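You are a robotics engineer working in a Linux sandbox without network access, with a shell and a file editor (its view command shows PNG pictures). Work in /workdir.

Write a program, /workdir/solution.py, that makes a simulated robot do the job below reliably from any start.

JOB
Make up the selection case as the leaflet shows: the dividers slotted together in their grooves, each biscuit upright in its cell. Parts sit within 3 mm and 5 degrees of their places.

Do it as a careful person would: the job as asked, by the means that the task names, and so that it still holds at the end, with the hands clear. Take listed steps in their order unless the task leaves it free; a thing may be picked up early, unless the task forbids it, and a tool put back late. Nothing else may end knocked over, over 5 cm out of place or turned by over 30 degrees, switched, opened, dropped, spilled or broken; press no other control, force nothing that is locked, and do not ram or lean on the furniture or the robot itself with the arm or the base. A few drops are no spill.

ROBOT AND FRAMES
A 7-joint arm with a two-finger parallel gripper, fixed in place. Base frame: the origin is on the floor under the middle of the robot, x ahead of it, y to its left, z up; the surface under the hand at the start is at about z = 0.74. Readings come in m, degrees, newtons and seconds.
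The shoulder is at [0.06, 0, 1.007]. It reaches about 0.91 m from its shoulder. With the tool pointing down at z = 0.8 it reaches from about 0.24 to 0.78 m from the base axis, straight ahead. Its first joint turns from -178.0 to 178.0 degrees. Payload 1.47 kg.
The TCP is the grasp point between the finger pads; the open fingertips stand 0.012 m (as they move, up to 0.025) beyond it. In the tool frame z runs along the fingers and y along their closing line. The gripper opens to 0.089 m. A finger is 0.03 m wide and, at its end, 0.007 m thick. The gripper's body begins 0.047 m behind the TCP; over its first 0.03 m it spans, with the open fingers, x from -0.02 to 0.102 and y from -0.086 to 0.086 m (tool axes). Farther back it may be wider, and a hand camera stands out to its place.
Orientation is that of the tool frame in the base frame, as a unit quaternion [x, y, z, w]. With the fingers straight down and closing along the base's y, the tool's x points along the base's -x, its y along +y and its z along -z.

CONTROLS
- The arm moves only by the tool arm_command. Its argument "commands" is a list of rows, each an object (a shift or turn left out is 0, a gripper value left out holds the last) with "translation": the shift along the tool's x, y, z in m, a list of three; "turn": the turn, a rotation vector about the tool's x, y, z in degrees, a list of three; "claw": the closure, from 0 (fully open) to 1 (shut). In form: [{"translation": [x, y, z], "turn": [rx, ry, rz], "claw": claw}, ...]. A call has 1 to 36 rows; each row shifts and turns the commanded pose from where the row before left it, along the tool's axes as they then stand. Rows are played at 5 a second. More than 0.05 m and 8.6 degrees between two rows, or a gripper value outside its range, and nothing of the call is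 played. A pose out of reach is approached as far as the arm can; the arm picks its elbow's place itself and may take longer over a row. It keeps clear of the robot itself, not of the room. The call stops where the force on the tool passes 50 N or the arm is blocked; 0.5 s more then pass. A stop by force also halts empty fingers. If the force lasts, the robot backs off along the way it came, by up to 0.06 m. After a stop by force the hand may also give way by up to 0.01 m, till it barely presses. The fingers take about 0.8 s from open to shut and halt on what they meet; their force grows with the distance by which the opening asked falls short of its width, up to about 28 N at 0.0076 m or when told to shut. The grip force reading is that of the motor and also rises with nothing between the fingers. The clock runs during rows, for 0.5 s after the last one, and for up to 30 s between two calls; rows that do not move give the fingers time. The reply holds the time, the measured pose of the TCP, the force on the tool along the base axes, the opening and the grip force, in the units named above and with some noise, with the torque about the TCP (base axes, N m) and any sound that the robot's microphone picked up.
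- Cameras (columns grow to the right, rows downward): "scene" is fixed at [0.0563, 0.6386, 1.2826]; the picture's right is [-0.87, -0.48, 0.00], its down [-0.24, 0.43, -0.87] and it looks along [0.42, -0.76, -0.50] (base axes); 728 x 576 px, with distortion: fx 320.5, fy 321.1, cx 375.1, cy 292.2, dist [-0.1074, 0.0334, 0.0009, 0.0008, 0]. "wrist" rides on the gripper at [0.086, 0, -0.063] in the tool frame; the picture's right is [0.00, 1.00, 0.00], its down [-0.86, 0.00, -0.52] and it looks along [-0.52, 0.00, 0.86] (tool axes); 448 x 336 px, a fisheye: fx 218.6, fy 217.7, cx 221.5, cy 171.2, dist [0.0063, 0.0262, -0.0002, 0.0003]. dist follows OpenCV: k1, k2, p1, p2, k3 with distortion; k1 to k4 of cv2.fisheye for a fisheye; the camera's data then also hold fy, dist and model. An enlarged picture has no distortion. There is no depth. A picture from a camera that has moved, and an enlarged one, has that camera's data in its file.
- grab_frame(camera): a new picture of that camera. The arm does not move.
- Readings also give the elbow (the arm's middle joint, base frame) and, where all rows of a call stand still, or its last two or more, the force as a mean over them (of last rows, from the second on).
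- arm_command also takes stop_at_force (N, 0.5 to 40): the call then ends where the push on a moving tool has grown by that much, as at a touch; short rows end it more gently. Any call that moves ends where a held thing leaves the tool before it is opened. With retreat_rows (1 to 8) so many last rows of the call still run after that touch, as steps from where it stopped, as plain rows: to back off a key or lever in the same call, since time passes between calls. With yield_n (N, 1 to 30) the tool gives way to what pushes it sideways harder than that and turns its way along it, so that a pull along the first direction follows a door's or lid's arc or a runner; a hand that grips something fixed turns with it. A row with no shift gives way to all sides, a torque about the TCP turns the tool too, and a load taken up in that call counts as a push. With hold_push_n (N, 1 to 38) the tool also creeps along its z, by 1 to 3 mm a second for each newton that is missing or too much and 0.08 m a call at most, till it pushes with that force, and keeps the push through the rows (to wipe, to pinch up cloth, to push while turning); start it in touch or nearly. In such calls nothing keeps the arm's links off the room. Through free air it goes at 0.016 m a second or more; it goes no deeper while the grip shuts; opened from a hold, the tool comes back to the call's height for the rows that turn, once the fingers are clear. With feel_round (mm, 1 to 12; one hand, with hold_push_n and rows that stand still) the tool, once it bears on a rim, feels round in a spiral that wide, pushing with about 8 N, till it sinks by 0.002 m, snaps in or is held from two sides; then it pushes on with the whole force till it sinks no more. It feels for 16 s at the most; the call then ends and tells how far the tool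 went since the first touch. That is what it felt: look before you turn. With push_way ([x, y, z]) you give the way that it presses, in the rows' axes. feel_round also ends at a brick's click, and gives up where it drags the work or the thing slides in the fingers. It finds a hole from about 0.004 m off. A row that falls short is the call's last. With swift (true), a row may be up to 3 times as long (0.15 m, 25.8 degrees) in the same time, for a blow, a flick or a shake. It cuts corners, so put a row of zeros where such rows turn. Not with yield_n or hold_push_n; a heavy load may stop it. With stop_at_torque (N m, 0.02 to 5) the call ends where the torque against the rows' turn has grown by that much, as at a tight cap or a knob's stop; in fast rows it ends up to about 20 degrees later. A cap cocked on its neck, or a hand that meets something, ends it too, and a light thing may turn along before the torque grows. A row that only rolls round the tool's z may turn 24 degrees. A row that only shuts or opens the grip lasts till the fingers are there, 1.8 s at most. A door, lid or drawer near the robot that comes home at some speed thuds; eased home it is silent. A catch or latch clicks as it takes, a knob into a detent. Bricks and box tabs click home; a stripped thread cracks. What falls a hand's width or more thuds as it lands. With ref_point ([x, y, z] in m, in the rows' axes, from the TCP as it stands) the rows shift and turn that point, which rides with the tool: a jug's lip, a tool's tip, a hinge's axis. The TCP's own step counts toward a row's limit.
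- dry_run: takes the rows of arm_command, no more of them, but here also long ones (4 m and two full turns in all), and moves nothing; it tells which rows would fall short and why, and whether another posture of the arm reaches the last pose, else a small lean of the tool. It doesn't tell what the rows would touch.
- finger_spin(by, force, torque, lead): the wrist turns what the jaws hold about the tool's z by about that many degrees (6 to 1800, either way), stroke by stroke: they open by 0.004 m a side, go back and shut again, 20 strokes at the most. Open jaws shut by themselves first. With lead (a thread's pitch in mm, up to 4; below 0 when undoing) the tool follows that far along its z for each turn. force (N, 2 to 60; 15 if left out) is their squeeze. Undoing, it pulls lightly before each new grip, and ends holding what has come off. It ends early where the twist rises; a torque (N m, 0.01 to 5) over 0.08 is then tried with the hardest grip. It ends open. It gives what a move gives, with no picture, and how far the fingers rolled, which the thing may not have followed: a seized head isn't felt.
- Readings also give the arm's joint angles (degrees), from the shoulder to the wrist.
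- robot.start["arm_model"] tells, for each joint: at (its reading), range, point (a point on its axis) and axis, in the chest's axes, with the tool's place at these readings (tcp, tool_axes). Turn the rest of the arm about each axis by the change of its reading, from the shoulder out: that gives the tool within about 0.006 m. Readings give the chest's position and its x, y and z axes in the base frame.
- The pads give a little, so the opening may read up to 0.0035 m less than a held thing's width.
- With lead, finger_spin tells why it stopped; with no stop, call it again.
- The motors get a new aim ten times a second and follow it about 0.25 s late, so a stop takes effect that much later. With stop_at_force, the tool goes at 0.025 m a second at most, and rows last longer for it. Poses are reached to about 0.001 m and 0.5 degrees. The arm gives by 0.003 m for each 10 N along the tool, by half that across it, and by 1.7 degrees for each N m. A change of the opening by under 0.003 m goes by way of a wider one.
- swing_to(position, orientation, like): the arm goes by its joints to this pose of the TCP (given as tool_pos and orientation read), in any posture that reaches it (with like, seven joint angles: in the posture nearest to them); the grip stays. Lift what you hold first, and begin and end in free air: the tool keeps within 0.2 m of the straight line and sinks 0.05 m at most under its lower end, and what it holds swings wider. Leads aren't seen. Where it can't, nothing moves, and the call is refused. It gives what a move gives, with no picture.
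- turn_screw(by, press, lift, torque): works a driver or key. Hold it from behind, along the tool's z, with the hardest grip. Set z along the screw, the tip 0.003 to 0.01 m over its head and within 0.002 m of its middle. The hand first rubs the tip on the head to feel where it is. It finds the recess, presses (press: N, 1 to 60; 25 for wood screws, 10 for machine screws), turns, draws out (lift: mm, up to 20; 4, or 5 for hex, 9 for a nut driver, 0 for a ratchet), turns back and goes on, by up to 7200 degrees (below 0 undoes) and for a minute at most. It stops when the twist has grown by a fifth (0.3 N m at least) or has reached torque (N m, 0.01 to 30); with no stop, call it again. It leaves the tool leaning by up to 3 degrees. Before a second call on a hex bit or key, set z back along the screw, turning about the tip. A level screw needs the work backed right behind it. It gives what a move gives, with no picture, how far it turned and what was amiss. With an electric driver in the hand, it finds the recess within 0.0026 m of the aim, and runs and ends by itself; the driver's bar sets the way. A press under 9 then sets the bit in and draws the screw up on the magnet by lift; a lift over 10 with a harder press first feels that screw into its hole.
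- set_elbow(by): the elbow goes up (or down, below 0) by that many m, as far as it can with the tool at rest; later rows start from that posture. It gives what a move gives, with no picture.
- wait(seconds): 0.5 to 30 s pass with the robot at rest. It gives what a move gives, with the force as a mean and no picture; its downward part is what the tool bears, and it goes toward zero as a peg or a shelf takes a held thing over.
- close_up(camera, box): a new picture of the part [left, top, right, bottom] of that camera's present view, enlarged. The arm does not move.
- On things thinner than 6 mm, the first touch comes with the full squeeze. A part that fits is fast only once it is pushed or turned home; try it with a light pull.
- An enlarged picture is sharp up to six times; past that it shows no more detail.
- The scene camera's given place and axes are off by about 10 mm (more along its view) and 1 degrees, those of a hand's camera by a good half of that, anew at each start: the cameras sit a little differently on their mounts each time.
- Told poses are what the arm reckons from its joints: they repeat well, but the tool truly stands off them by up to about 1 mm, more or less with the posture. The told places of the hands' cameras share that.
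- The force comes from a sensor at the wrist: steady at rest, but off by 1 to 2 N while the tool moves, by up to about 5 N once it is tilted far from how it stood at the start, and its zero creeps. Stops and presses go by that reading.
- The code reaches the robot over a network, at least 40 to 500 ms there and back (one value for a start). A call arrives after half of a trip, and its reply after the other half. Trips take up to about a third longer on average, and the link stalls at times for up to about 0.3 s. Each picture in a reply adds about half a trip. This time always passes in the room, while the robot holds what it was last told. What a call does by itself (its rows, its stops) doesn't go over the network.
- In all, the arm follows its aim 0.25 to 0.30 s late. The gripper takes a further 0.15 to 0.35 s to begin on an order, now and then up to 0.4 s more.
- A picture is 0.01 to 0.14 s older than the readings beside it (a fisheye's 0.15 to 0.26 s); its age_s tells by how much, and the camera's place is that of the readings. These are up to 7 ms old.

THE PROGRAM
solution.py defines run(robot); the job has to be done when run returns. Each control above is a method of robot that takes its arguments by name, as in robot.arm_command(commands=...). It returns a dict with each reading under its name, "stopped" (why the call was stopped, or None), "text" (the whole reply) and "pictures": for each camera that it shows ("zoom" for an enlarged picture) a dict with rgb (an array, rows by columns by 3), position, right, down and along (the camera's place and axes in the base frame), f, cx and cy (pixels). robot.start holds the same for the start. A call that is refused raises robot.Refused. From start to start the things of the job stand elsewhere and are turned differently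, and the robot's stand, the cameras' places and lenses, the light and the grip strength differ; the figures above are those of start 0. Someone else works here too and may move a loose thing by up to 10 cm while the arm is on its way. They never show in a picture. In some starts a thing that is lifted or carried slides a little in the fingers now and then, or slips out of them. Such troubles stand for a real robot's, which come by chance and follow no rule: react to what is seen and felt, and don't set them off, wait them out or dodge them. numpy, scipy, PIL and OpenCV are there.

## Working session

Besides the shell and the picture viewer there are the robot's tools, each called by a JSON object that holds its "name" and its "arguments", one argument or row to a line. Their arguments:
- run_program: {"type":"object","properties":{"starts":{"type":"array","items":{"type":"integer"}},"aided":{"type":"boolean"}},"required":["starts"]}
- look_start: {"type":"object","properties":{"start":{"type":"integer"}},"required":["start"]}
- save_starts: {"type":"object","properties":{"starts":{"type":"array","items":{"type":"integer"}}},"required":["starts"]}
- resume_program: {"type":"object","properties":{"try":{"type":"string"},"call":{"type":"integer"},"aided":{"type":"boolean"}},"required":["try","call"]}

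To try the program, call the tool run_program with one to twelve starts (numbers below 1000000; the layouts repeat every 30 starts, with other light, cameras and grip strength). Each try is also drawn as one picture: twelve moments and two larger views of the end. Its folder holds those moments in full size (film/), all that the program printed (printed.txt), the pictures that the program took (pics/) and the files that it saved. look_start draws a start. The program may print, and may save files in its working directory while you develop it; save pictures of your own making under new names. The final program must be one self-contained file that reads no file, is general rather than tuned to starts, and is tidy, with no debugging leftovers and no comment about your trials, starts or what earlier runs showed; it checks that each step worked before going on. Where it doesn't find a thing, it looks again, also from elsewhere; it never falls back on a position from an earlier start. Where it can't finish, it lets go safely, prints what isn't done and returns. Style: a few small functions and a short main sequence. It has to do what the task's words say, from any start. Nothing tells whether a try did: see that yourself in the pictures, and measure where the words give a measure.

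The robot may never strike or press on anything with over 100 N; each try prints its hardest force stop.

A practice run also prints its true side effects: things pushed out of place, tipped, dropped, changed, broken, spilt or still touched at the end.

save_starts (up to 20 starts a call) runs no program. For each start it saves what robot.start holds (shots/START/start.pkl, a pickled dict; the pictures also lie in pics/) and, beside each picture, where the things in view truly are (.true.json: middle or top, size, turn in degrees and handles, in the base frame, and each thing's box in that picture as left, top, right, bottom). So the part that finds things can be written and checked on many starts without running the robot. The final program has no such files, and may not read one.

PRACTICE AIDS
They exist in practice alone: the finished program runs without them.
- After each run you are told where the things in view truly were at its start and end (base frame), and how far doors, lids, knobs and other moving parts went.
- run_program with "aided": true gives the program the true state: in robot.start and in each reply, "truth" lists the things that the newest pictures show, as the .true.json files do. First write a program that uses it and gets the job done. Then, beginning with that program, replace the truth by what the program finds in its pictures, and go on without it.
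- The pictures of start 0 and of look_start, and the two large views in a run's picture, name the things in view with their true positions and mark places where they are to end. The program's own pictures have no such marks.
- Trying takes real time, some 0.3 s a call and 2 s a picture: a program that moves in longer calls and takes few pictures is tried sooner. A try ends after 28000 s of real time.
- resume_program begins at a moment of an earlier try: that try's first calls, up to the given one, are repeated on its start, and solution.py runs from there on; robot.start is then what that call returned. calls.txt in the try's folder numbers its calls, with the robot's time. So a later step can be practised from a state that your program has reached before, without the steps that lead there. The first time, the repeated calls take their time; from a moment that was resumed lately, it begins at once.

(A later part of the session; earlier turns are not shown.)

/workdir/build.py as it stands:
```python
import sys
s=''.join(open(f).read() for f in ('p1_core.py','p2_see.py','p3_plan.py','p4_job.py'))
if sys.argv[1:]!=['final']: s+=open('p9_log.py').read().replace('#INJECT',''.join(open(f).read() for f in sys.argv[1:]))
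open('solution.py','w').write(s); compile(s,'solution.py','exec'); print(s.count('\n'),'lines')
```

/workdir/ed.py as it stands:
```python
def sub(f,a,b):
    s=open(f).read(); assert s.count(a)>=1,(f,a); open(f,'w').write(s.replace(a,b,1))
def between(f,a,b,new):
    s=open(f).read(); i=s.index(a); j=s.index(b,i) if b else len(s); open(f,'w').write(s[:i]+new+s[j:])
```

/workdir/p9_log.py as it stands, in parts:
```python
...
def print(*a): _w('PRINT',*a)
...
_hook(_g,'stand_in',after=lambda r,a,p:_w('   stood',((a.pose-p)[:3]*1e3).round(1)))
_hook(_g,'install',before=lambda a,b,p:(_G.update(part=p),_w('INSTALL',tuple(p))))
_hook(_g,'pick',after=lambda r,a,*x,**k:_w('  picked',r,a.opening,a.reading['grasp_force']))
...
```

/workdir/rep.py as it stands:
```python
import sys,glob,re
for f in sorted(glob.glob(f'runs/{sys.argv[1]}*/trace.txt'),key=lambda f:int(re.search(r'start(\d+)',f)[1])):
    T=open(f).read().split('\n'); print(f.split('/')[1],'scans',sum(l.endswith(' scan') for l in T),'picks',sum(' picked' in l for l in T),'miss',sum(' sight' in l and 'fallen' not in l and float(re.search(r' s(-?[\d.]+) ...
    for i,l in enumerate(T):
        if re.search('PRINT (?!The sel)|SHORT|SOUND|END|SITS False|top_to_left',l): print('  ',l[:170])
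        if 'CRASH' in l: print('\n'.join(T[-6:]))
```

{"name": "run_program", "arguments": {
  "starts": [180,181,182,183,184,185,186,187,188,189,190,104],
  "aided": true
}}

```text
start 180: the program ran to its end; ended at 590 s after 368 calls; force stops 0; side effects: none; picture: runs/040_start180/film.png
truly, at the start (base frame, m): selection case middle [0.597, 0.046, 0.755], turned -98.0 degrees; cream divider middle [0.568, 0.287, 0.76], turned -66.0 degrees; cream divider middle [0.605, 0.303, 0.76], turned -66.0 degrees; black divider middle [0.642, 0.319, 0.76], turned -66.0 degrees; black divider middle [0.678, 0.335, 0.76], turned -66.0 degrees; iced gem middle [0.652, -0.277, 0.757], turned 69.0 degrees; chocolate cup middle [0.36, 0.091, 0.754], turned -144.0 degrees; pistachio macaron middle [0.786, -0.192, 0.754], turned 39.0 degrees; jam drop middle [0.329, -0.243, 0.754], turned 66.0 degrees; lemon round middle [0.819, -0.291, 0.754], turned -80.0 degrees; jam drop middle [0.529, -0.131, 0.757], turned -56.0 degrees; pistachio macaron middle [0.687, -0.131, 0.757], turned -33.0 degrees; chocolate cup middle [0.402, -0.166, 0.754], turned 4.0 degrees; iced gem middle [0.412, -0.012, 0.754], turned 157.0 degrees; fuse cap middle [0.528, 0.461, 0.751], turned 90.0 degrees; palm grip middle [0.468, 0.521, 0.753], turned 90.0 degrees
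truly, at the end (base frame, m): selection case middle [0.597, 0.046, 0.755], turned -98.0 degrees; cream divider middle [0.566, 0.051, 0.758], turned -98.0 degrees; cream divider middle [0.628, 0.042, 0.758], turned -98.0 degrees; black divider middle [0.601, 0.077, 0.758], turned -8.0 degrees; black divider middle [0.593, 0.016, 0.758], turned -8.0 degrees; iced gem middle [0.544, 0.116, 0.759], turned 62.0 degrees; chocolate cup middle [0.658, 0.037, 0.759], turned -153.0 degrees; pistachio macaron middle [0.668, 0.1, 0.759], turned 100.0 degrees; jam drop middle [0.589, -0.015, 0.759], turned 58.0 degrees; lemon round middle [0.597, 0.046, 0.759], turned -137.0 degrees; jam drop middle [0.606, 0.107, 0.759], turned -65.0 degrees; pistachio macaron middle [0.527, -0.007, 0.759], turned -41.0 degrees; chocolate cup middle [0.535, 0.055, 0.759], turned -4.0 degrees; iced gem middle [0.649, -0.024, 0.759], turned 149.0 degrees; baking tray middle [0.593, -0.202, 0.744], turned -90.0 degrees

start 181: the program ran to its end; ended at 598 s after 362 calls; force stops 0; side effects: none; picture: runs/040_start181/film.png
truly, at the start (base frame, m): selection case middle [0.594, 0.262, 0.755], turned -94.0 degrees; cream divider middle [0.533, 0.494, 0.76], turned -97.0 degrees; cream divider middle [0.572, 0.489, 0.76], turned -97.0 degrees; black divider middle [0.612, 0.484, 0.76], turned -97.0 degrees; black divider middle [0.652, 0.48, 0.76], turned -97.0 degrees; iced gem middle [0.428, 0.309, 0.754], turned 7.0 degrees; chocolate cup middle [0.356, 0.217, 0.754], turned -145.0 degrees; pistachio macaron middle [0.508, 0.075, 0.757], turned 169.0 degrees; jam drop middle [0.587, -0.146, 0.754], turned -158.0 degrees; lemon round middle [0.729, -0.124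, 0.754], turned 49.0 degrees; jam drop middle [0.374, 0.059, 0.754], turned -135.0 degrees; pistachio macaron middle [0.764, -0.036, 0.754], turned 180.0 degrees; chocolate cup middle [0.434, -0.073, 0.754], turned -74.0 degrees; iced gem middle [0.607, 0.052, 0.757], turned 152.0 degrees; baking tray middle [0.593, -0.002, 0.744], turned -90.0 degrees
truly, at the end (base frame, m): selection case middle [0.595, 0.262, 0.755], turned -93.0 degrees; cream divider middle [0.563, 0.264, 0.758], turned -93.0 degrees; cream divider middle [0.626, 0.26, 0.758], turned -93.0 degrees; black divider middle [0.593, 0.232, 0.758], turned 177.0 degrees; black divider middle [0.597, 0.294, 0.758], turned 177.0 degrees; iced gem middle [0.653, 0.196, 0.759], turned 5.0 degrees; chocolate cup middle [0.657, 0.259, 0.759], turned -149.0 degrees; pistachio macaron middle [0.53, 0.205, 0.759], turned 166.0 degrees; jam drop middle [0.6, 0.325, 0.759], turned -162.0 degrees; lemon round middle [0.594, 0.262, 0.759], turned 46.0 degrees; jam drop middle [0.591, 0.201, 0.759], turned -138.0 degrees; pistachio macaron middle [0.66, 0.322, 0.759], turned -164.0 degrees; chocolate cup middle [0.534, 0.267, 0.759], turned -78.0 degrees; iced gem middle [0.537, 0.327, 0.759], turned 145.0 degrees; baking tray middle [0.593, -0.002, 0.744], turned -90.0 degrees

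start 182: the program ran to its end; ended at 526 s after 346 calls; force stops 0; side effects: none; picture: runs/040_start182/film.png
truly, at the start (base frame, m): selection case middle [0.611, 0.048, 0.755], turned -77.0 degrees; cream divider middle [0.566, 0.282, 0.76], turned -85.0 degrees; cream divider middle [0.605, 0.286, 0.76], turned -85.0 degrees; black divider middle [0.645, 0.289, 0.76], turned -85.0 degrees; black divider middle [0.685, 0.293, 0.76], turned -85.0 degrees; iced gem middle [0.369, -0.186, 0.754], turned -41.0 degrees; chocolate cup middle [0.398, -0.309, 0.754], turned -53.0 degrees; pistachio macaron middle [0.536, -0.273, 0.757], turned 110.0 degrees; jam drop middle [0.416, -0.095, 0.754], turned 74.0 degrees; lemon round middle [0.63, -0.284, 0.757], turned -7.0 degrees; jam drop middle [0.856, -0.208, 0.754], turned 109.0 degrees; pistachio macaron middle [0.428, 0.125, 0.754], turned -31.0 degrees; chocolate cup middle [0.443, 0.034, 0.754], turned 13.0 degrees; iced gem middle [0.596, -0.198, 0.757], turned 102.0 degrees; baking tray middle [0.593, -0.202, 0.744], turned -90.0 degrees; selection leaflet middle [0.848, 0.055, 0.873], turned -90.0 degrees
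truly, at the end (base frame, m): selection case middle [0.611, 0.049, 0.755], turned -78.0 degrees; cream divider middle [0.58, 0.042, 0.758], turned -78.0 degrees; cream divider middle [0.642, 0.056, 0.758], turned -78.0 degrees; black divider middle [0.618, 0.018, 0.758], turned -167.0 degrees; black divider middle [0.604, 0.079, 0.758], turned 13.0 degrees; iced gem middle [0.685, 0.002, 0.759], turned -28.0 degrees; chocolate cup middle [0.672, 0.062, 0.759], turned -42.0 degrees; pistachio macaron middle [0.659, 0.122, 0.759], turned 123.0 degrees; jam drop middle [0.598, 0.108, 0.759], turned 88.0 degrees; lemon round middle [0.612, 0.049, 0.759], turned 67.0 degrees; jam drop middle [0.624, -0.013, 0.759], turned 161.0 degrees; pistachio macaron middle [0.563, -0.025, 0.759], turned -20.0 degrees; chocolate cup middle [0.55, 0.036, 0.759], turned 25.0 degrees; iced gem middle [0.538, 0.095, 0.759], turned 114.0 degrees; baking tray middle [0.593, -0.202, 0.744], turned -90.0 degrees; selection leaflet middle [0.848, 0.055, 0.873], turned -90.0 degrees

start 183: the program ran to its end; ended at 579 s after 355 calls; force stops 0; side effects: none; picture: runs/040_start183/film.png
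truly, at the start (base frame, m): selection case middle [0.52, 0.055, 0.755], turned -79.0 degrees; cream divider middle [0.585, 0.308, 0.76], turned -103.0 degrees; cream divider middle [0.624, 0.299, 0.76], turned -103.0 degrees; black divider middle [0.663, 0.29, 0.76], turned -103.0 degrees; black divider middle [0.702, 0.281, 0.76], turned -103.0 degrees; iced gem middle [0.594, -0.185, 0.757], turned 3.0 degrees; chocolate cup middle [0.52, -0.132, 0.757], turned 127.0 degrees; pistachio macaron middle [0.671, -0.114, 0.757], turned -133.0 degrees; jam drop middle [0.804, -0.248, 0.754], turned -8.0 degrees; lemon round middle [0.546, -0.256, 0.757], turned -115.0 degrees; jam drop middle [0.689, -0.026, 0.754], turned -131.0 degrees; pistachio macaron middle [0.575, -0.338, 0.754], turned 118.0 degrees; chocolate cup middle [0.365, -0.284, 0.754], turned 36.0 degrees; iced gem middle [0.397, -0.108, 0.754], turned 75.0 degrees; baking tray middle [0.593, -0.202, 0.744], turned -90.0 degrees
truly, at the end (base frame, m): selection case middle [0.521, 0.055, 0.755], turned -80.0 degrees; cream divider middle [0.49, 0.049, 0.758], turned -80.0 degrees; cream divider middle [0.551, 0.061, 0.758], turned -80.0 degrees; black divider middle [0.526, 0.025, 0.758], turned -169.0 degrees; black divider middle [0.515, 0.085, 0.758], turned 10.0 degrees; iced gem middle [0.45, 0.104, 0.759], turned 16.0 degrees; chocolate cup middle [0.46, 0.044, 0.759], turned 115.0 degrees; pistachio macaron middle [0.472, -0.018, 0.759], turned -121.0 degrees; jam drop middle [0.508, 0.116, 0.759], turned -68.0 degrees; lemon round middle [0.523, 0.055, 0.759], turned -45.0 degrees; jam drop middle [0.533, -0.006, 0.759], turned -69.0 degrees; pistachio macaron middle [0.571, 0.127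, 0.759], turned 130.0 degrees; chocolate cup middle [0.582, 0.066, 0.759], turned 108.0 degrees; iced gem middle [0.593, 0.005, 0.759], turned 91.0 degrees; baking tray middle [0.593, -0.202, 0.744], turned -90.0 degrees; selection leaflet middle [0.869, 0.041, 0.873], turned -88.0 degrees

start 184: the program ran to its end; ended at 480 s after 332 calls; force stops 0; side effects: none; picture: runs/040_start184/film.png
truly, at the start (base frame, m): selection case middle [0.583, 0.085, 0.755], turned -89.0 degrees; cream divider middle [0.523, 0.304, 0.76], turned -60.0 degrees; cream divider middle [0.558, 0.324, 0.76], turned -60.0 degrees; black divider middle [0.593, 0.344, 0.76], turned -60.0 degrees; black divider middle [0.627, 0.364, 0.76], turned -60.0 degrees; iced gem middle [0.581, -0.158, 0.757], turned 78.0 degrees; chocolate cup middle [0.349, -0.233, 0.754], turned 18.0 degrees; pistachio macaron middle [0.649, -0.211, 0.757], turned 101.0 degrees; jam drop middle [0.57, -0.24, 0.757], turned 124.0 degrees; lemon round middle [0.764, -0.16, 0.754], turned 139.0 degrees; jam drop middle [0.383, 0.074, 0.754], turned 130.0 degrees; pistachio macaron middle [0.753, -0.279, 0.754], turned -117.0 degrees; chocolate cup middle [0.4, -0.012, 0.754], turned 108.0 degrees; iced gem middle [0.511, -0.17, 0.757], turned -15.0 degrees; baking tray middle [0.593, -0.152, 0.744], turned -90.0 degrees; selection leaflet middle [0.846, 0.111, 0.873], turned -89.0 degrees
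truly, at the end (base frame, m): selection case middle [0.581, 0.085, 0.755], turned -89.0 degrees; cream divider middle [0.55, 0.084, 0.758], turned -89.0 degrees; cream divider middle [0.613, 0.085, 0.758], turned -89.0 degrees; black divider middle [0.581, 0.115, 0.758], turned 1.0 degrees; black divider middle [0.582, 0.054, 0.758], turned 1.0 degrees; iced gem middle [0.518, 0.145, 0.759], turned 79.0 degrees; chocolate cup middle [0.643, 0.086, 0.759], turned 19.0 degrees; pistachio macaron middle [0.52, 0.021, 0.759], turned 102.0 degrees; jam drop middle [0.58, 0.145, 0.759], turned 126.0 degrees; lemon round middle [0.581, 0.083, 0.759], turned -142.0 degrees; jam drop middle [0.583, 0.022, 0.759], turned 130.0 degrees; pistachio macaron middle [0.642, 0.148, 0.759], turned -35.0 degrees; chocolate cup middle [0.519, 0.084, 0.759], turned 108.0 degrees; iced gem middle [0.644, 0.024, 0.759], turned -12.0 degrees; baking tray middle [0.593, -0.152, 0.744], turned -90.0 degrees; selection leaflet middle [0.846, 0.111, 0.873], turned -89.0 degrees

start 185: the program ran to its end; ended at 638 s after 362 calls; force stops 0; side effects: none; picture: runs/040_start185/film.png
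truly, at the start (base frame, m): selection case middle [0.596, 0.208, 0.755], turned -90.0 degrees; cream divider middle [0.468, 0.462, 0.76], turned -97.0 degrees; cream divider middle [0.508, 0.457, 0.76], turned -97.0 degrees; black divider middle [0.548, 0.453, 0.76], turned -97.0 degrees; black divider middle [0.588, 0.448, 0.76], turned -97.0 degrees; iced gem middle [0.439, 0.187, 0.754], turned 117.0 degrees; chocolate cup middle [0.331, 0.026, 0.754], turned 0.0 degrees; pistachio macaron middle [0.852, -0.17, 0.754], turned -107.0 degrees; jam drop middle [0.563, -0.135, 0.757], turned -44.0 degrees; lemon round middle [0.69, -0.106, 0.757], turned -84.0 degrees; jam drop middle [0.363, 0.123, 0.754], turned 131.0 degrees; pistachio macaron middle [0.669, 0.03, 0.757], turned 11.0 degrees; chocolate cup middle [0.521, -0.009, 0.757], turned 5.0 degrees; iced gem middle [0.419, -0.05, 0.754], turned 12.0 degrees; baking tray middle [0.594, -0.045, 0.744], turned -90.0 degrees; selection leaflet middle [0.841, 0.189, 0.873], turned -86.0 degrees
truly, at the end (base frame, m): selection case middle [0.598, 0.208, 0.755], turned -90.0 degrees; cream divider middle [0.567, 0.207, 0.758], turned -90.0 degrees; cream divider middle [0.629, 0.208, 0.758], turned -90.0 degrees; black divider middle [0.598, 0.177, 0.758], turned -180.0 degrees; black divider middle [0.598, 0.239, 0.758], turned -180.0 degrees; iced gem middle [0.537, 0.27, 0.759], turned 119.0 degrees; chocolate cup middle [0.66, 0.208, 0.759], turned 0.0 degrees; pistachio macaron middle [0.66, 0.269, 0.759], turned -47.0 degrees; jam drop middle [0.598, 0.27, 0.759], turned -44.0 degrees; lemon round middle [0.598, 0.208, 0.759], turned -12.0 degrees; jam drop middle [0.598, 0.146, 0.759], turned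 130.0 degrees; pistachio macaron middle [0.536, 0.146, 0.759], turned 11.0 degrees; chocolate cup middle [0.537, 0.209, 0.759], turned 6.0 degrees; iced gem middle [0.662, 0.146, 0.759], turned 12.0 degrees; baking tray middle [0.594, -0.045, 0.744], turned -90.0 degrees

start 186: the program ran to its end; ended at 519 s after 350 calls; force stops 0; side effects: none; picture: runs/040_start186/film.png
truly, at the start (base frame, m): selection case middle [0.504, 0.156, 0.755], turned -90.0 degrees; cream divider middle [0.552, 0.373, 0.76], turned -71.0 degrees; cream divider middle [0.589, 0.386, 0.76], turned -71.0 degrees; black divider middle [0.627, 0.399, 0.76], turned -71.0 degrees; black divider middle [0.665, 0.412, 0.76], turned -71.0 degrees; iced gem middle [0.86, -0.156, 0.754], turned 12.0 degrees; chocolate cup middle [0.676, 0.221, 0.754], turned 126.0 degrees; pistachio macaron middle [0.672, -0.164, 0.757], turned 44.0 degrees; jam drop middle [0.532, -0.108, 0.757], turned -142.0 degrees; lemon round middle [0.777, -0.128, 0.754], turned 124.0 degrees; jam drop middle [0.406, -0.119, 0.754], turned -163.0 degrees; pistachio macaron middle [0.431, -0.216, 0.754], turned -114.0 degrees; chocolate cup middle [0.614, -0.236, 0.754], turned 159.0 degrees; iced gem middle [0.396, -0.047, 0.754], turned -14.0 degrees; baking tray middle [0.593, -0.102, 0.744], turned -90.0 degrees; divider rack middle [0.608, 0.393, 0.748], turned -71.0 degrees
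truly, at the end (base frame, m): selection case middle [0.504, 0.156, 0.755], turned -90.0 degrees; cream divider middle [0.472, 0.156, 0.758], turned -90.0 degrees; cream divider middle [0.535, 0.156, 0.758], turned -90.0 degrees; black divider middle [0.504, 0.125, 0.758], turned 0.0 degrees; black divider middle [0.504, 0.187, 0.758], turned 180.0 degrees; iced gem middle [0.566, 0.095, 0.759], turned 12.0 degrees; chocolate cup middle [0.442, 0.156, 0.759], turned 125.0 degrees; pistachio macaron middle [0.442, 0.094, 0.759], turned 43.0 degrees; jam drop middle [0.502, 0.218, 0.759], turned -144.0 degrees; lemon round middle [0.503, 0.156, 0.759], turned -155.0 degrees; jam drop middle [0.503, 0.093, 0.759], turned -164.0 degrees; pistachio macaron middle [0.566, 0.218, 0.759], turned -115.0 degrees; chocolate cup middle [0.566, 0.156, 0.759], turned 159.0 degrees; iced gem middle [0.442, 0.218, 0.759], turned -13.0 degrees; baking tray middle [0.593, -0.102, 0.744], turned -90.0 degrees

start 187: the program ran to its end; ended at 560 s after 337 calls; force stops 0; side effects: none; picture: runs/040_start187/film.png
truly, at the start (base frame, m): selection case middle [0.63, 0.256, 0.755], turned -87.0 degrees; cream divider middle [0.422, 0.475, 0.76], turned -70.0 degrees; cream divider middle [0.459, 0.489, 0.76], turned -70.0 degrees; black divider middle [0.497, 0.503, 0.76], turned -70.0 degrees; black divider middle [0.534, 0.517, 0.76], turned -70.0 degrees; iced gem middle [0.527, 0.069, 0.757], turned 131.0 degrees; chocolate cup middle [0.343, 0.077, 0.754], turned 148.0 degrees; pistachio macaron middle [0.59, 0.002, 0.757], turned -96.0 degrees; jam drop middle [0.561, -0.077, 0.757], turned -150.0 degrees; lemon round middle [0.809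, -0.048, 0.754], turned 48.0 degrees; jam drop middle [0.407, -0.048, 0.754], turned -66.0 degrees; pistachio macaron middle [0.38, 0.184, 0.754], turned 172.0 degrees; chocolate cup middle [0.604, 0.062, 0.757], turned 90.0 degrees; iced gem middle [0.657, -0.038, 0.757], turned -98.0 degrees; baking tray middle [0.593, -0.002, 0.744], turned -90.0 degrees
truly, at the end (base frame, m): selection case middle [0.632, 0.257, 0.755], turned -87.0 degrees; cream divider middle [0.6, 0.255, 0.758], turned -87.0 degrees; cream divider middle [0.663, 0.258, 0.758], turned -87.0 degrees; black divider middle [0.633, 0.225, 0.758], turned 3.0 degrees; black divider middle [0.63, 0.287, 0.758], turned 3.0 degrees; iced gem middle [0.569, 0.316, 0.759], turned 132.0 degrees; chocolate cup middle [0.694, 0.26, 0.759], turned 150.0 degrees; pistachio macaron middle [0.574, 0.192, 0.759], turned -96.0 degrees; jam drop middle [0.631, 0.318, 0.759], turned -146.0 degrees; lemon round middle [0.633, 0.255, 0.759], turned 129.0 degrees; jam drop middle [0.636, 0.194, 0.759], turned 16.0 degrees; pistachio macaron middle [0.692, 0.321, 0.759], turned 173.0 degrees; chocolate cup middle [0.571, 0.254, 0.759], turned 150.0 degrees; iced gem middle [0.697, 0.197, 0.759], turned -97.0 degrees; baking tray middle [0.593, -0.002, 0.744], turned -90.0 degrees

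start 188: the program ran to its end; ended at 646 s after 350 calls; force stops 0; side effects: none; picture: runs/040_start188/film.png
truly, at the start (base frame, m): selection case middle [0.499, 0.166, 0.755], turned -1.0 degrees; cream divider middle [0.572, 0.399, 0.76], turned -87.0 degrees; cream divider middle [0.612, 0.401, 0.76], turned -87.0 degrees; black divider middle [0.652, 0.402, 0.76], turned -87.0 degrees; black divider middle [0.692, 0.404, 0.76], turned -87.0 degrees; iced gem middle [0.361, -0.14, 0.754], turned 45.0 degrees; chocolate cup middle [0.576, -0.174, 0.757], turned -10.0 degrees; pistachio macaron middle [0.668, -0.053, 0.757], turned -175.0 degrees; jam drop middle [0.642, -0.179, 0.757], turned -66.0 degrees; lemon round middle [0.766, -0.235, 0.754], turned -168.0 degrees; jam drop middle [0.676, 0.105, 0.754], turned 20.0 degrees; pistachio macaron middle [0.552, -0.107, 0.757], turned 165.0 degrees; chocolate cup middle [0.44, -0.203, 0.754], turned 61.0 degrees; iced gem middle [0.817, -0.169, 0.754], turned -87.0 degrees; baking tray middle [0.593, -0.102, 0.744], turned -90.0 degrees
truly, at the end (base frame, m): selection case middle [0.498, 0.165, 0.755], turned -1.0 degrees; cream divider middle [0.497, 0.134, 0.758], turned -1.0 degrees; cream divider middle [0.498, 0.195, 0.758], turned -1.0 degrees; black divider middle [0.467, 0.165, 0.758], turned -91.0 degrees; black divider middle [0.529, 0.164, 0.758], turned -91.0 degrees; iced gem middle [0.435, 0.104, 0.759], turned 44.0 degrees; chocolate cup middle [0.498, 0.226, 0.759], turned -12.0 degrees; pistachio macaron middle [0.557, 0.101, 0.759], turned -175.0 degrees; jam drop middle [0.56, 0.163, 0.759], turned -67.0 degrees; lemon round middle [0.498,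 0.166, 0.759], turned -100.0 degrees; jam drop middle [0.437, 0.165, 0.759], turned 19.0 degrees; pistachio macaron middle [0.436, 0.227, 0.759], turned 166.0 degrees; chocolate cup middle [0.495, 0.103, 0.759], turned 59.0 degrees; iced gem middle [0.561, 0.226, 0.759], turned -148.0 degrees; baking tray middle [0.593, -0.102, 0.744], turned -90.0 degrees

start 189: the program ran to its end; ended at 507 s after 348 calls; force stops 0; side effects: none; picture: runs/040_start189/film.png
truly, at the start (base frame, m): selection case middle [0.596, 0.163, 0.755], turned -96.0 degrees; cream divider middle [0.497, 0.385, 0.76], turned -80.0 degrees; cream divider middle [0.537, 0.391, 0.76], turned -80.0 degrees; black divider middle [0.576, 0.398, 0.76], turned -80.0 degrees; black divider middle [0.616, 0.405, 0.76], turned -80.0 degrees; iced gem middle [0.592, -0.176, 0.757], turned 99.0 degrees; chocolate cup middle [0.314, -0.107, 0.754], turned 136.0 degrees; pistachio macaron middle [0.533, -0.183, 0.757], turned 80.0 degrees; jam drop middle [0.762, -0.122, 0.754], turned 81.0 degrees; lemon round middle [0.87, -0.127, 0.754], turned -36.0 degrees; jam drop middle [0.408, 0.099, 0.754], turned -31.0 degrees; pistachio macaron middle [0.566, -0.08, 0.757], turned 44.0 degrees; chocolate cup middle [0.382, -0.001, 0.754], turned 41.0 degrees; iced gem middle [0.666, -0.032, 0.757], turned 26.0 degrees; divider rack middle [0.556, 0.395, 0.748], turned -80.0 degrees; fuse cap middle [0.528, 0.561, 0.751], turned 90.0 degrees
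truly, at the end (base frame, m): selection case middle [0.594, 0.164, 0.755], turned -95.0 degrees; cream divider middle [0.563, 0.167, 0.758], turned -95.0 degrees; cream divider middle [0.626, 0.161, 0.758], turned -95.0 degrees; black divider middle [0.591, 0.133, 0.758], turned -5.0 degrees; black divider middle [0.597, 0.195, 0.758], turned -5.0 degrees; iced gem middle [0.65, 0.096, 0.759], turned 94.0 degrees; chocolate cup middle [0.656, 0.157, 0.759], turned 132.0 degrees; pistachio macaron middle [0.527, 0.108, 0.759], turned 116.0 degrees; jam drop middle [0.588, 0.102, 0.759], turned 75.0 degrees; lemon round middle [0.594, 0.164, 0.759], turned 20.0 degrees; jam drop middle [0.601, 0.225, 0.759], turned -37.0 degrees; pistachio macaron middle [0.661, 0.22, 0.759], turned 39.0 degrees; chocolate cup middle [0.533, 0.169, 0.759], turned 35.0 degrees; iced gem middle [0.538, 0.232, 0.759], turned 21.0 degrees; baking tray middle [0.593, -0.102, 0.744], turned -90.0 degrees

start 190: the program ran to its end; ended at 517 s after 347 calls; force stops 0; side effects: none; picture: runs/040_start190/film.png
truly, at the start (base frame, m): selection case middle [0.592, 0.099, 0.755], turned 101.0 degrees; cream divider middle [0.487, 0.351, 0.76], turned -88.0 degrees; cream divider middle [0.527, 0.352, 0.76], turned -88.0 degrees; black divider middle [0.567, 0.354, 0.76], turned -88.0 degrees; black divider middle [0.607, 0.355, 0.76], turned -88.0 degrees; iced gem middle [0.718, -0.212, 0.757], turned -40.0 degrees; chocolate cup middle [0.763, 0.074, 0.754], turned -22.0 degrees; pistachio macaron middle [0.631, -0.108, 0.757], turned 44.0 degrees; jam drop middle [0.615, -0.288, 0.754], turned 171.0 degrees; lemon round middle [0.421, -0.158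, 0.754], turned -13.0 degrees; jam drop middle [0.901, -0.215, 0.754], turned -26.0 degrees; pistachio macaron middle [0.446, -0.26, 0.754], turned 57.0 degrees; chocolate cup middle [0.401, -0.008, 0.754], turned 121.0 degrees; iced gem middle [0.547, -0.104, 0.757], turned 50.0 degrees; divider rack middle [0.547, 0.353, 0.748], turned -88.0 degrees; palm grip middle [0.518, 0.571, 0.753], turned 90.0 degrees
truly, at the end (base frame, m): selection case middle [0.591, 0.099, 0.755], turned 101.0 degrees; cream divider middle [0.561, 0.093, 0.758], turned -79.0 degrees; cream divider middle [0.622, 0.104, 0.758], turned -79.0 degrees; black divider middle [0.585, 0.129, 0.758], turned 11.0 degrees; black divider middle [0.597, 0.068, 0.758], turned -169.0 degrees; iced gem middle [0.664, 0.048, 0.759], turned -28.0 degrees; chocolate cup middle [0.651, 0.11, 0.759], turned -11.0 degrees; pistachio macaron middle [0.542, 0.025, 0.759], turned 54.0 degrees; jam drop middle [0.579, 0.159, 0.759], turned -179.0 degrees; lemon round middle [0.591, 0.1, 0.759], turned 45.0 degrees; jam drop middle [0.602, 0.037, 0.759], turned -16.0 degrees; pistachio macaron middle [0.64, 0.17, 0.759], turned 66.0 degrees; chocolate cup middle [0.529, 0.087, 0.759], turned 132.0 degrees; iced gem middle [0.519, 0.146, 0.759], turned 62.0 degrees; baking tray middle [0.643, -0.152, 0.744], turned -90.0 degrees

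start 104: the program ran to its end; ended at 585 s after 379 calls; force stops 0; side effects: none; picture: runs/040_start104/film.png
truly, at the start (base frame, m): selection case middle [0.693, 0.096, 0.755], turned -97.0 degrees; cream divider middle [0.627, 0.319, 0.76], turned -88.0 degrees; cream divider middle [0.667, 0.32, 0.76], turned -88.0 degrees; black divider middle [0.707, 0.322, 0.76], turned -88.0 degrees; black divider middle [0.747, 0.323, 0.76], turned -88.0 degrees; iced gem middle [0.899, -0.18, 0.754], turned 89.0 degrees; chocolate cup middle [0.611, -0.14, 0.757], turned 105.0 degrees; pistachio macaron middle [0.865, -0.248, 0.754], turned 30.0 degrees; jam drop middle [0.47, 0.022, 0.754], turned 151.0 degrees; lemon round middle [0.693, -0.162, 0.757], turned -96.0 degrees; jam drop middle [0.458, -0.051, 0.754], turned 10.0 degrees; pistachio macaron middle [0.499, -0.253, 0.754], turned -156.0 degrees; chocolate cup middle [0.509, 0.136, 0.754], turned -12.0 degrees; iced gem middle [0.766, -0.082, 0.757], turned 26.0 degrees
truly, at the end (base frame, m): selection case middle [0.692, 0.096, 0.755], turned -97.0 degrees; cream divider middle [0.661, 0.1, 0.758], turned -97.0 degrees; cream divider middle [0.723, 0.093, 0.758], turned -97.0 degrees; black divider middle [0.688, 0.066, 0.758], turned -7.0 degrees; black divider middle [0.696, 0.127, 0.758], turned 173.0 degrees; iced gem middle [0.746, 0.027, 0.759], turned 81.0 degrees; chocolate cup middle [0.63, 0.104, 0.759], turned 96.0 degrees; pistachio macaron middle [0.76, 0.151, 0.759], turned 24.0 degrees; jam drop middle [0.699, 0.157, 0.759], turned 141.0 degrees; lemon round middle [0.691, 0.097, 0.759], turned -105.0 degrees; jam drop middle [0.684, 0.034, 0.759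], turned 4.0 degrees; pistachio macaron middle [0.624, 0.042, 0.759], turned -163.0 degrees; chocolate cup middle [0.754, 0.089, 0.759], turned -18.0 degrees; iced gem middle [0.637, 0.166, 0.759], turned 20.0 degrees; baking tray middle [0.693, -0.152, 0.744], turned -90.0 degrees
```

```bash
cd /workdir; python3 rep.py 040 | cut -c1-140
```

```text
040_start104 scans 1 picks 16 miss 0
    383.0   SITS False pistachio [-0.3  2.1  2.4] s0.39
    584.4 END [0.3 0.8 0.3 0.8 1.4 0.6 0.8 0.6 0.7 1.1 1.5 1.4 0.1] tilt 0.0 cpu 21
040_start180 scans 2 picks 14 miss 0
    292.8 PRINT jam biscuit for place (1, 0): stopped in row 5: the held thing left the tool; the commanded pose is now the measured one
    582.6   SITS False pistachio [ 2.  -1.1  0. ] s0.34
    582.6 PRINT Stopped: <lambda>() got an unexpected keyword argument 'closeness'
    589.4 PRINT Not done: pistachio biscuit for place (1, -1)
    589.4 END [0.7 0.4 0.4 0.8 0.  0.7 0.5 0.7 0.5 0.2 1.6 0.2 0.8] tilt 0.0 cpu 30
040_start181 scans 2 picks 14 miss 2
    225.8   SITS False lemon [ 0.6 -2.4  1.8] s0.47
    597.3 END [1.1 0.4 1.1 1.  1.  1.2 2.1 2.  0.3 1.7 1.3 0.7 1.1] tilt 0.0 cpu 23
040_start182 scans 1 picks 14 miss 0
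    525.6 END [0.9 0.9 0.6 0.9 1.  1.4 1.6 0.4 0.4 0.5 0.6 1.8 0.9] tilt 0.0 cpu 21
040_start183 scans 2 picks 14 miss 0
    508.7 PRINT gem biscuit for place (-1, -1): stopped in row 9: the held thing left the tool; the commanded pose is now the measured one
    578.3 END [0.8 0.8 0.8 0.7 2.  1.2 2.2 0.2 0.2 1.7 0.3 1.5 0.3] tilt 0.0 cpu 23
040_start184 scans 1 picks 13 miss 0
    479.6 END [0.5 1.1 1.1 0.5 2.  1.4 2.  0.1 0.1 0.9 0.1 0.9 0.1] tilt 0.0 cpu 20
040_start185 scans 2 picks 14 miss 0
    417.2 PRINT pistachio biscuit for place (-1, 1): the fingers did not get hold of it
    630.5   SITS False gem [ 0.2 -2.5  0. ] s0.22
    630.5 PRINT Stopped: <lambda>() got an unexpected keyword argument 'closeness'
    637.6 PRINT Not done: gem biscuit for place (-1, -1)
    637.6 END [1.  0.  0.  0.  0.  0.  0.  1.4 0.  0.  1.  1.  2. ] tilt 0.0 cpu 25
040_start186 scans 1 picks 14 miss 0
    518.8 END [1.  0.  0.  0.  1.  1.4 2.  0.  0.  0.  0.  0.  1. ] tilt 0.0 cpu 21
040_start187 scans 1 picks 13 miss 0
    559.1 END [1.1 0.6 1.  1.2 2.2 1.3 2.4 0.9 0.3 0.7 1.8 2.2 1.3] tilt 0.0 cpu 20
040_start188 scans 1 picks 14 miss 0
    292.4   SITS False jam [-2.1  0.6  1. ] s0.50
    645.6 END [1.1 0.5 0.5 0.5 1.  1.5 0.9 1.5 1.9 1.5 2.1 0.1 0.1] tilt 0.0 cpu 21
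040_start189 scans 1 picks 14 miss 0
    506.4 END [0.3 1.2 0.3 0.3 0.  0.6 1.8 0.9 1.6 0.4 0.4 0.9 0.9] tilt 0.0 cpu 21
040_start190 scans 1 picks 14 miss 0
    516.5 END [0.4 1.1 0.4 0.6 1.  1.4 0.9 1.2 1.2 1.3 1.7 2.1 2. ] tilt 0.0 cpu 21
```

```bash
cd /workdir && python3 - <<'E'
from ed import *
sub('p9_log.py',"before=lambda a,b,p:(_G.update(part=p)","before=lambda a,b,p,**k:(_G.update(part=p)")
E
python3 build.py final && awk 'length>120{print FILENAME": "FNR}' solution.py; python3 - <<'E'
import ast,re,collections
s=open('/workdir/solution.py').read(); t=ast.parse(s)
words=collections.Counter(re.findall(r'\w+',re.sub(r'"""[\s\S]*?"""|#.*','',s)))
for n in ast.walk(t):
    if isinstance(n,(ast.FunctionDef,ast.ClassDef)) and words[n.name]<2: print('unused',n.name)
    if isinstance(n,ast.Name) and isinstance(n.ctx,ast.Store) and words[n.id]<2: print('unused',n.id)
    if isinstance(n,ast.FunctionDef):
        st={x.id for x in ast.walk(n) if isinstance(x,ast.Name) and isinstance(x.ctx,ast.Store)}|{a.arg for a in n.args.args}; ld={x.id for x in ast.walk(n) if isinstance(x,ast.Name) and isinstance(x.ctx,ast.Load)}
        if st-ld-{'_','self'}: print(n.name,st-ld)
        if n.end_lineno-n.lineno>20: print('long',n.name,n.end_lineno-n.lineno)
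E
grep -nE "open\(|truth|pickle|print\(" solution.py; sed -n '/^def feel/,/^def stand_up/p' solution.py
```

```text
1158 lines
long candidates 21
long refine 22
unused run
1108:            print(f'{title(part)}: {trouble}')
1153:        print(f'Stopped: {trouble}')
1158:    print('Not done: ' + ', '.join(left) if left else 'The selection case is made up.')
def feel(arm, bench, pose):
    """Lowers the shut fingertips onto what is under this pose; tells at what height they touch."""
    arm.grip(0.0)
    bench.travel(hover(pose))
    arm.lower(shifted(pose, -0.02 * Z))
    return arm.pose[2]


def drag(arm, bench, pose, shift, press=0.003):
    """Draws what is under this pose along, with the fingertips pressed on it or hooked behind its wall."""
    feel(arm, bench, pose)
    pressed = shifted(arm.pose, -press * Z)
    arm.move(pressed, shifted(pressed, shift), step=0.003, stop_at_force=12)
    arm.move(hover(arm.pose))


def drag_clear(arm, bench, grasp):
    """Feels which side of a fallen divider is blocked, and draws it the other way."""
    away = min(np.outer([0.02, -0.02], sides(grasp[3])[1]), key=lambda side: feel(arm, bench, shifted(grasp, side)))
    drag(arm, bench, grasp, 0.8 * away)


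def get_case_in_reach(arm, bench):
    """Draws the case a little nearer if the arm does not reach all the places in it."""
    holds = [hold_for(bench, Thing(part.kind, bench.goal(part), 1.0)) for part in PARTS]
    spare = min(working_slack(hold.poses).max() for hold in holds)
    if spare < 0.01:
        yaw = wrap(bench.case[3], 90)
        floor = np.r_[bench.case[:2], CASE_FLOOR] - 0.078 * bearing(yaw)
        pose = reaching(floor, fingertip(0), [yaw + 90], [0])[0]
        drag(arm, bench, pose, (spare - 0.03) * bearing(yaw), press=-0.004)
        bench.survey()


def rescue(arm, bench, thing):
    """Lays or stands a dropped divider across a corner of the case. Gives it as it should then be."""
    hold, rest = hold_for(bench, thing), bench.corner(thing.kind)
    middle = plan_grasp(bench, thing, rest)
    if middle[4] >= RAKING_LEAN:
        drag(arm, bench, middle, -0.035 * bearing(middle[3]))
        raise OutOfReach('it had to be drawn nearer first')
    aside, deeper = [0.05, 0.0035] @ sides(middle[3]), -0.015 * Z * (thing.kind in FALLEN)
    grasps = np.array([shifted(middle, shift) for shift in (0 * Z, deeper, deeper + aside, deeper - aside)])
    try:
        grasp = pick(arm, bench, hold, grasps[bench.can_work(grasps, hold.wide)], leeway=0.035)
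    except EmptyHanded:
        if thing.kind in FALLEN:
            drag_clear(arm, bench, middle)
        raise
    arm.move(hover(arm.pose))
    if not bench.can_work(landings(thing, grasp, bench.goal(rest)), hold.free).any():
        rest = rest._replace(turn=rest.turn + 180)  # from there it is turned round with a better grasp
    set_down(arm, bench, carry(arm, bench, rest, thing, grasp, hold.free), hold.free)
    return Thing(thing.kind, bench.goal(rest), 1.0)


def stand_up(arm, bench, kind, place):
```

```bash
cd /workdir && ls runs/040_start180 runs/040_start180/film; ls runs/040_start180/pics | tail -4; cp solution.py final_v1.py
```

```text
runs/040_start180:
calls.txt
film
film.png
log.pkl
pics
printed.txt
solution.py
trace.txt

runs/040_start180/film:
00_0s.png
01_25s.png
02_66s.png
03_89s.png
04_112s.png
05_140s.png
06_198s.png
07_248s.png
08_308s.png
09_383s.png
10_528s.png
11_590s.png
413_wrist.json
413_wrist.png
416_wrist.json
416_wrist.png
```

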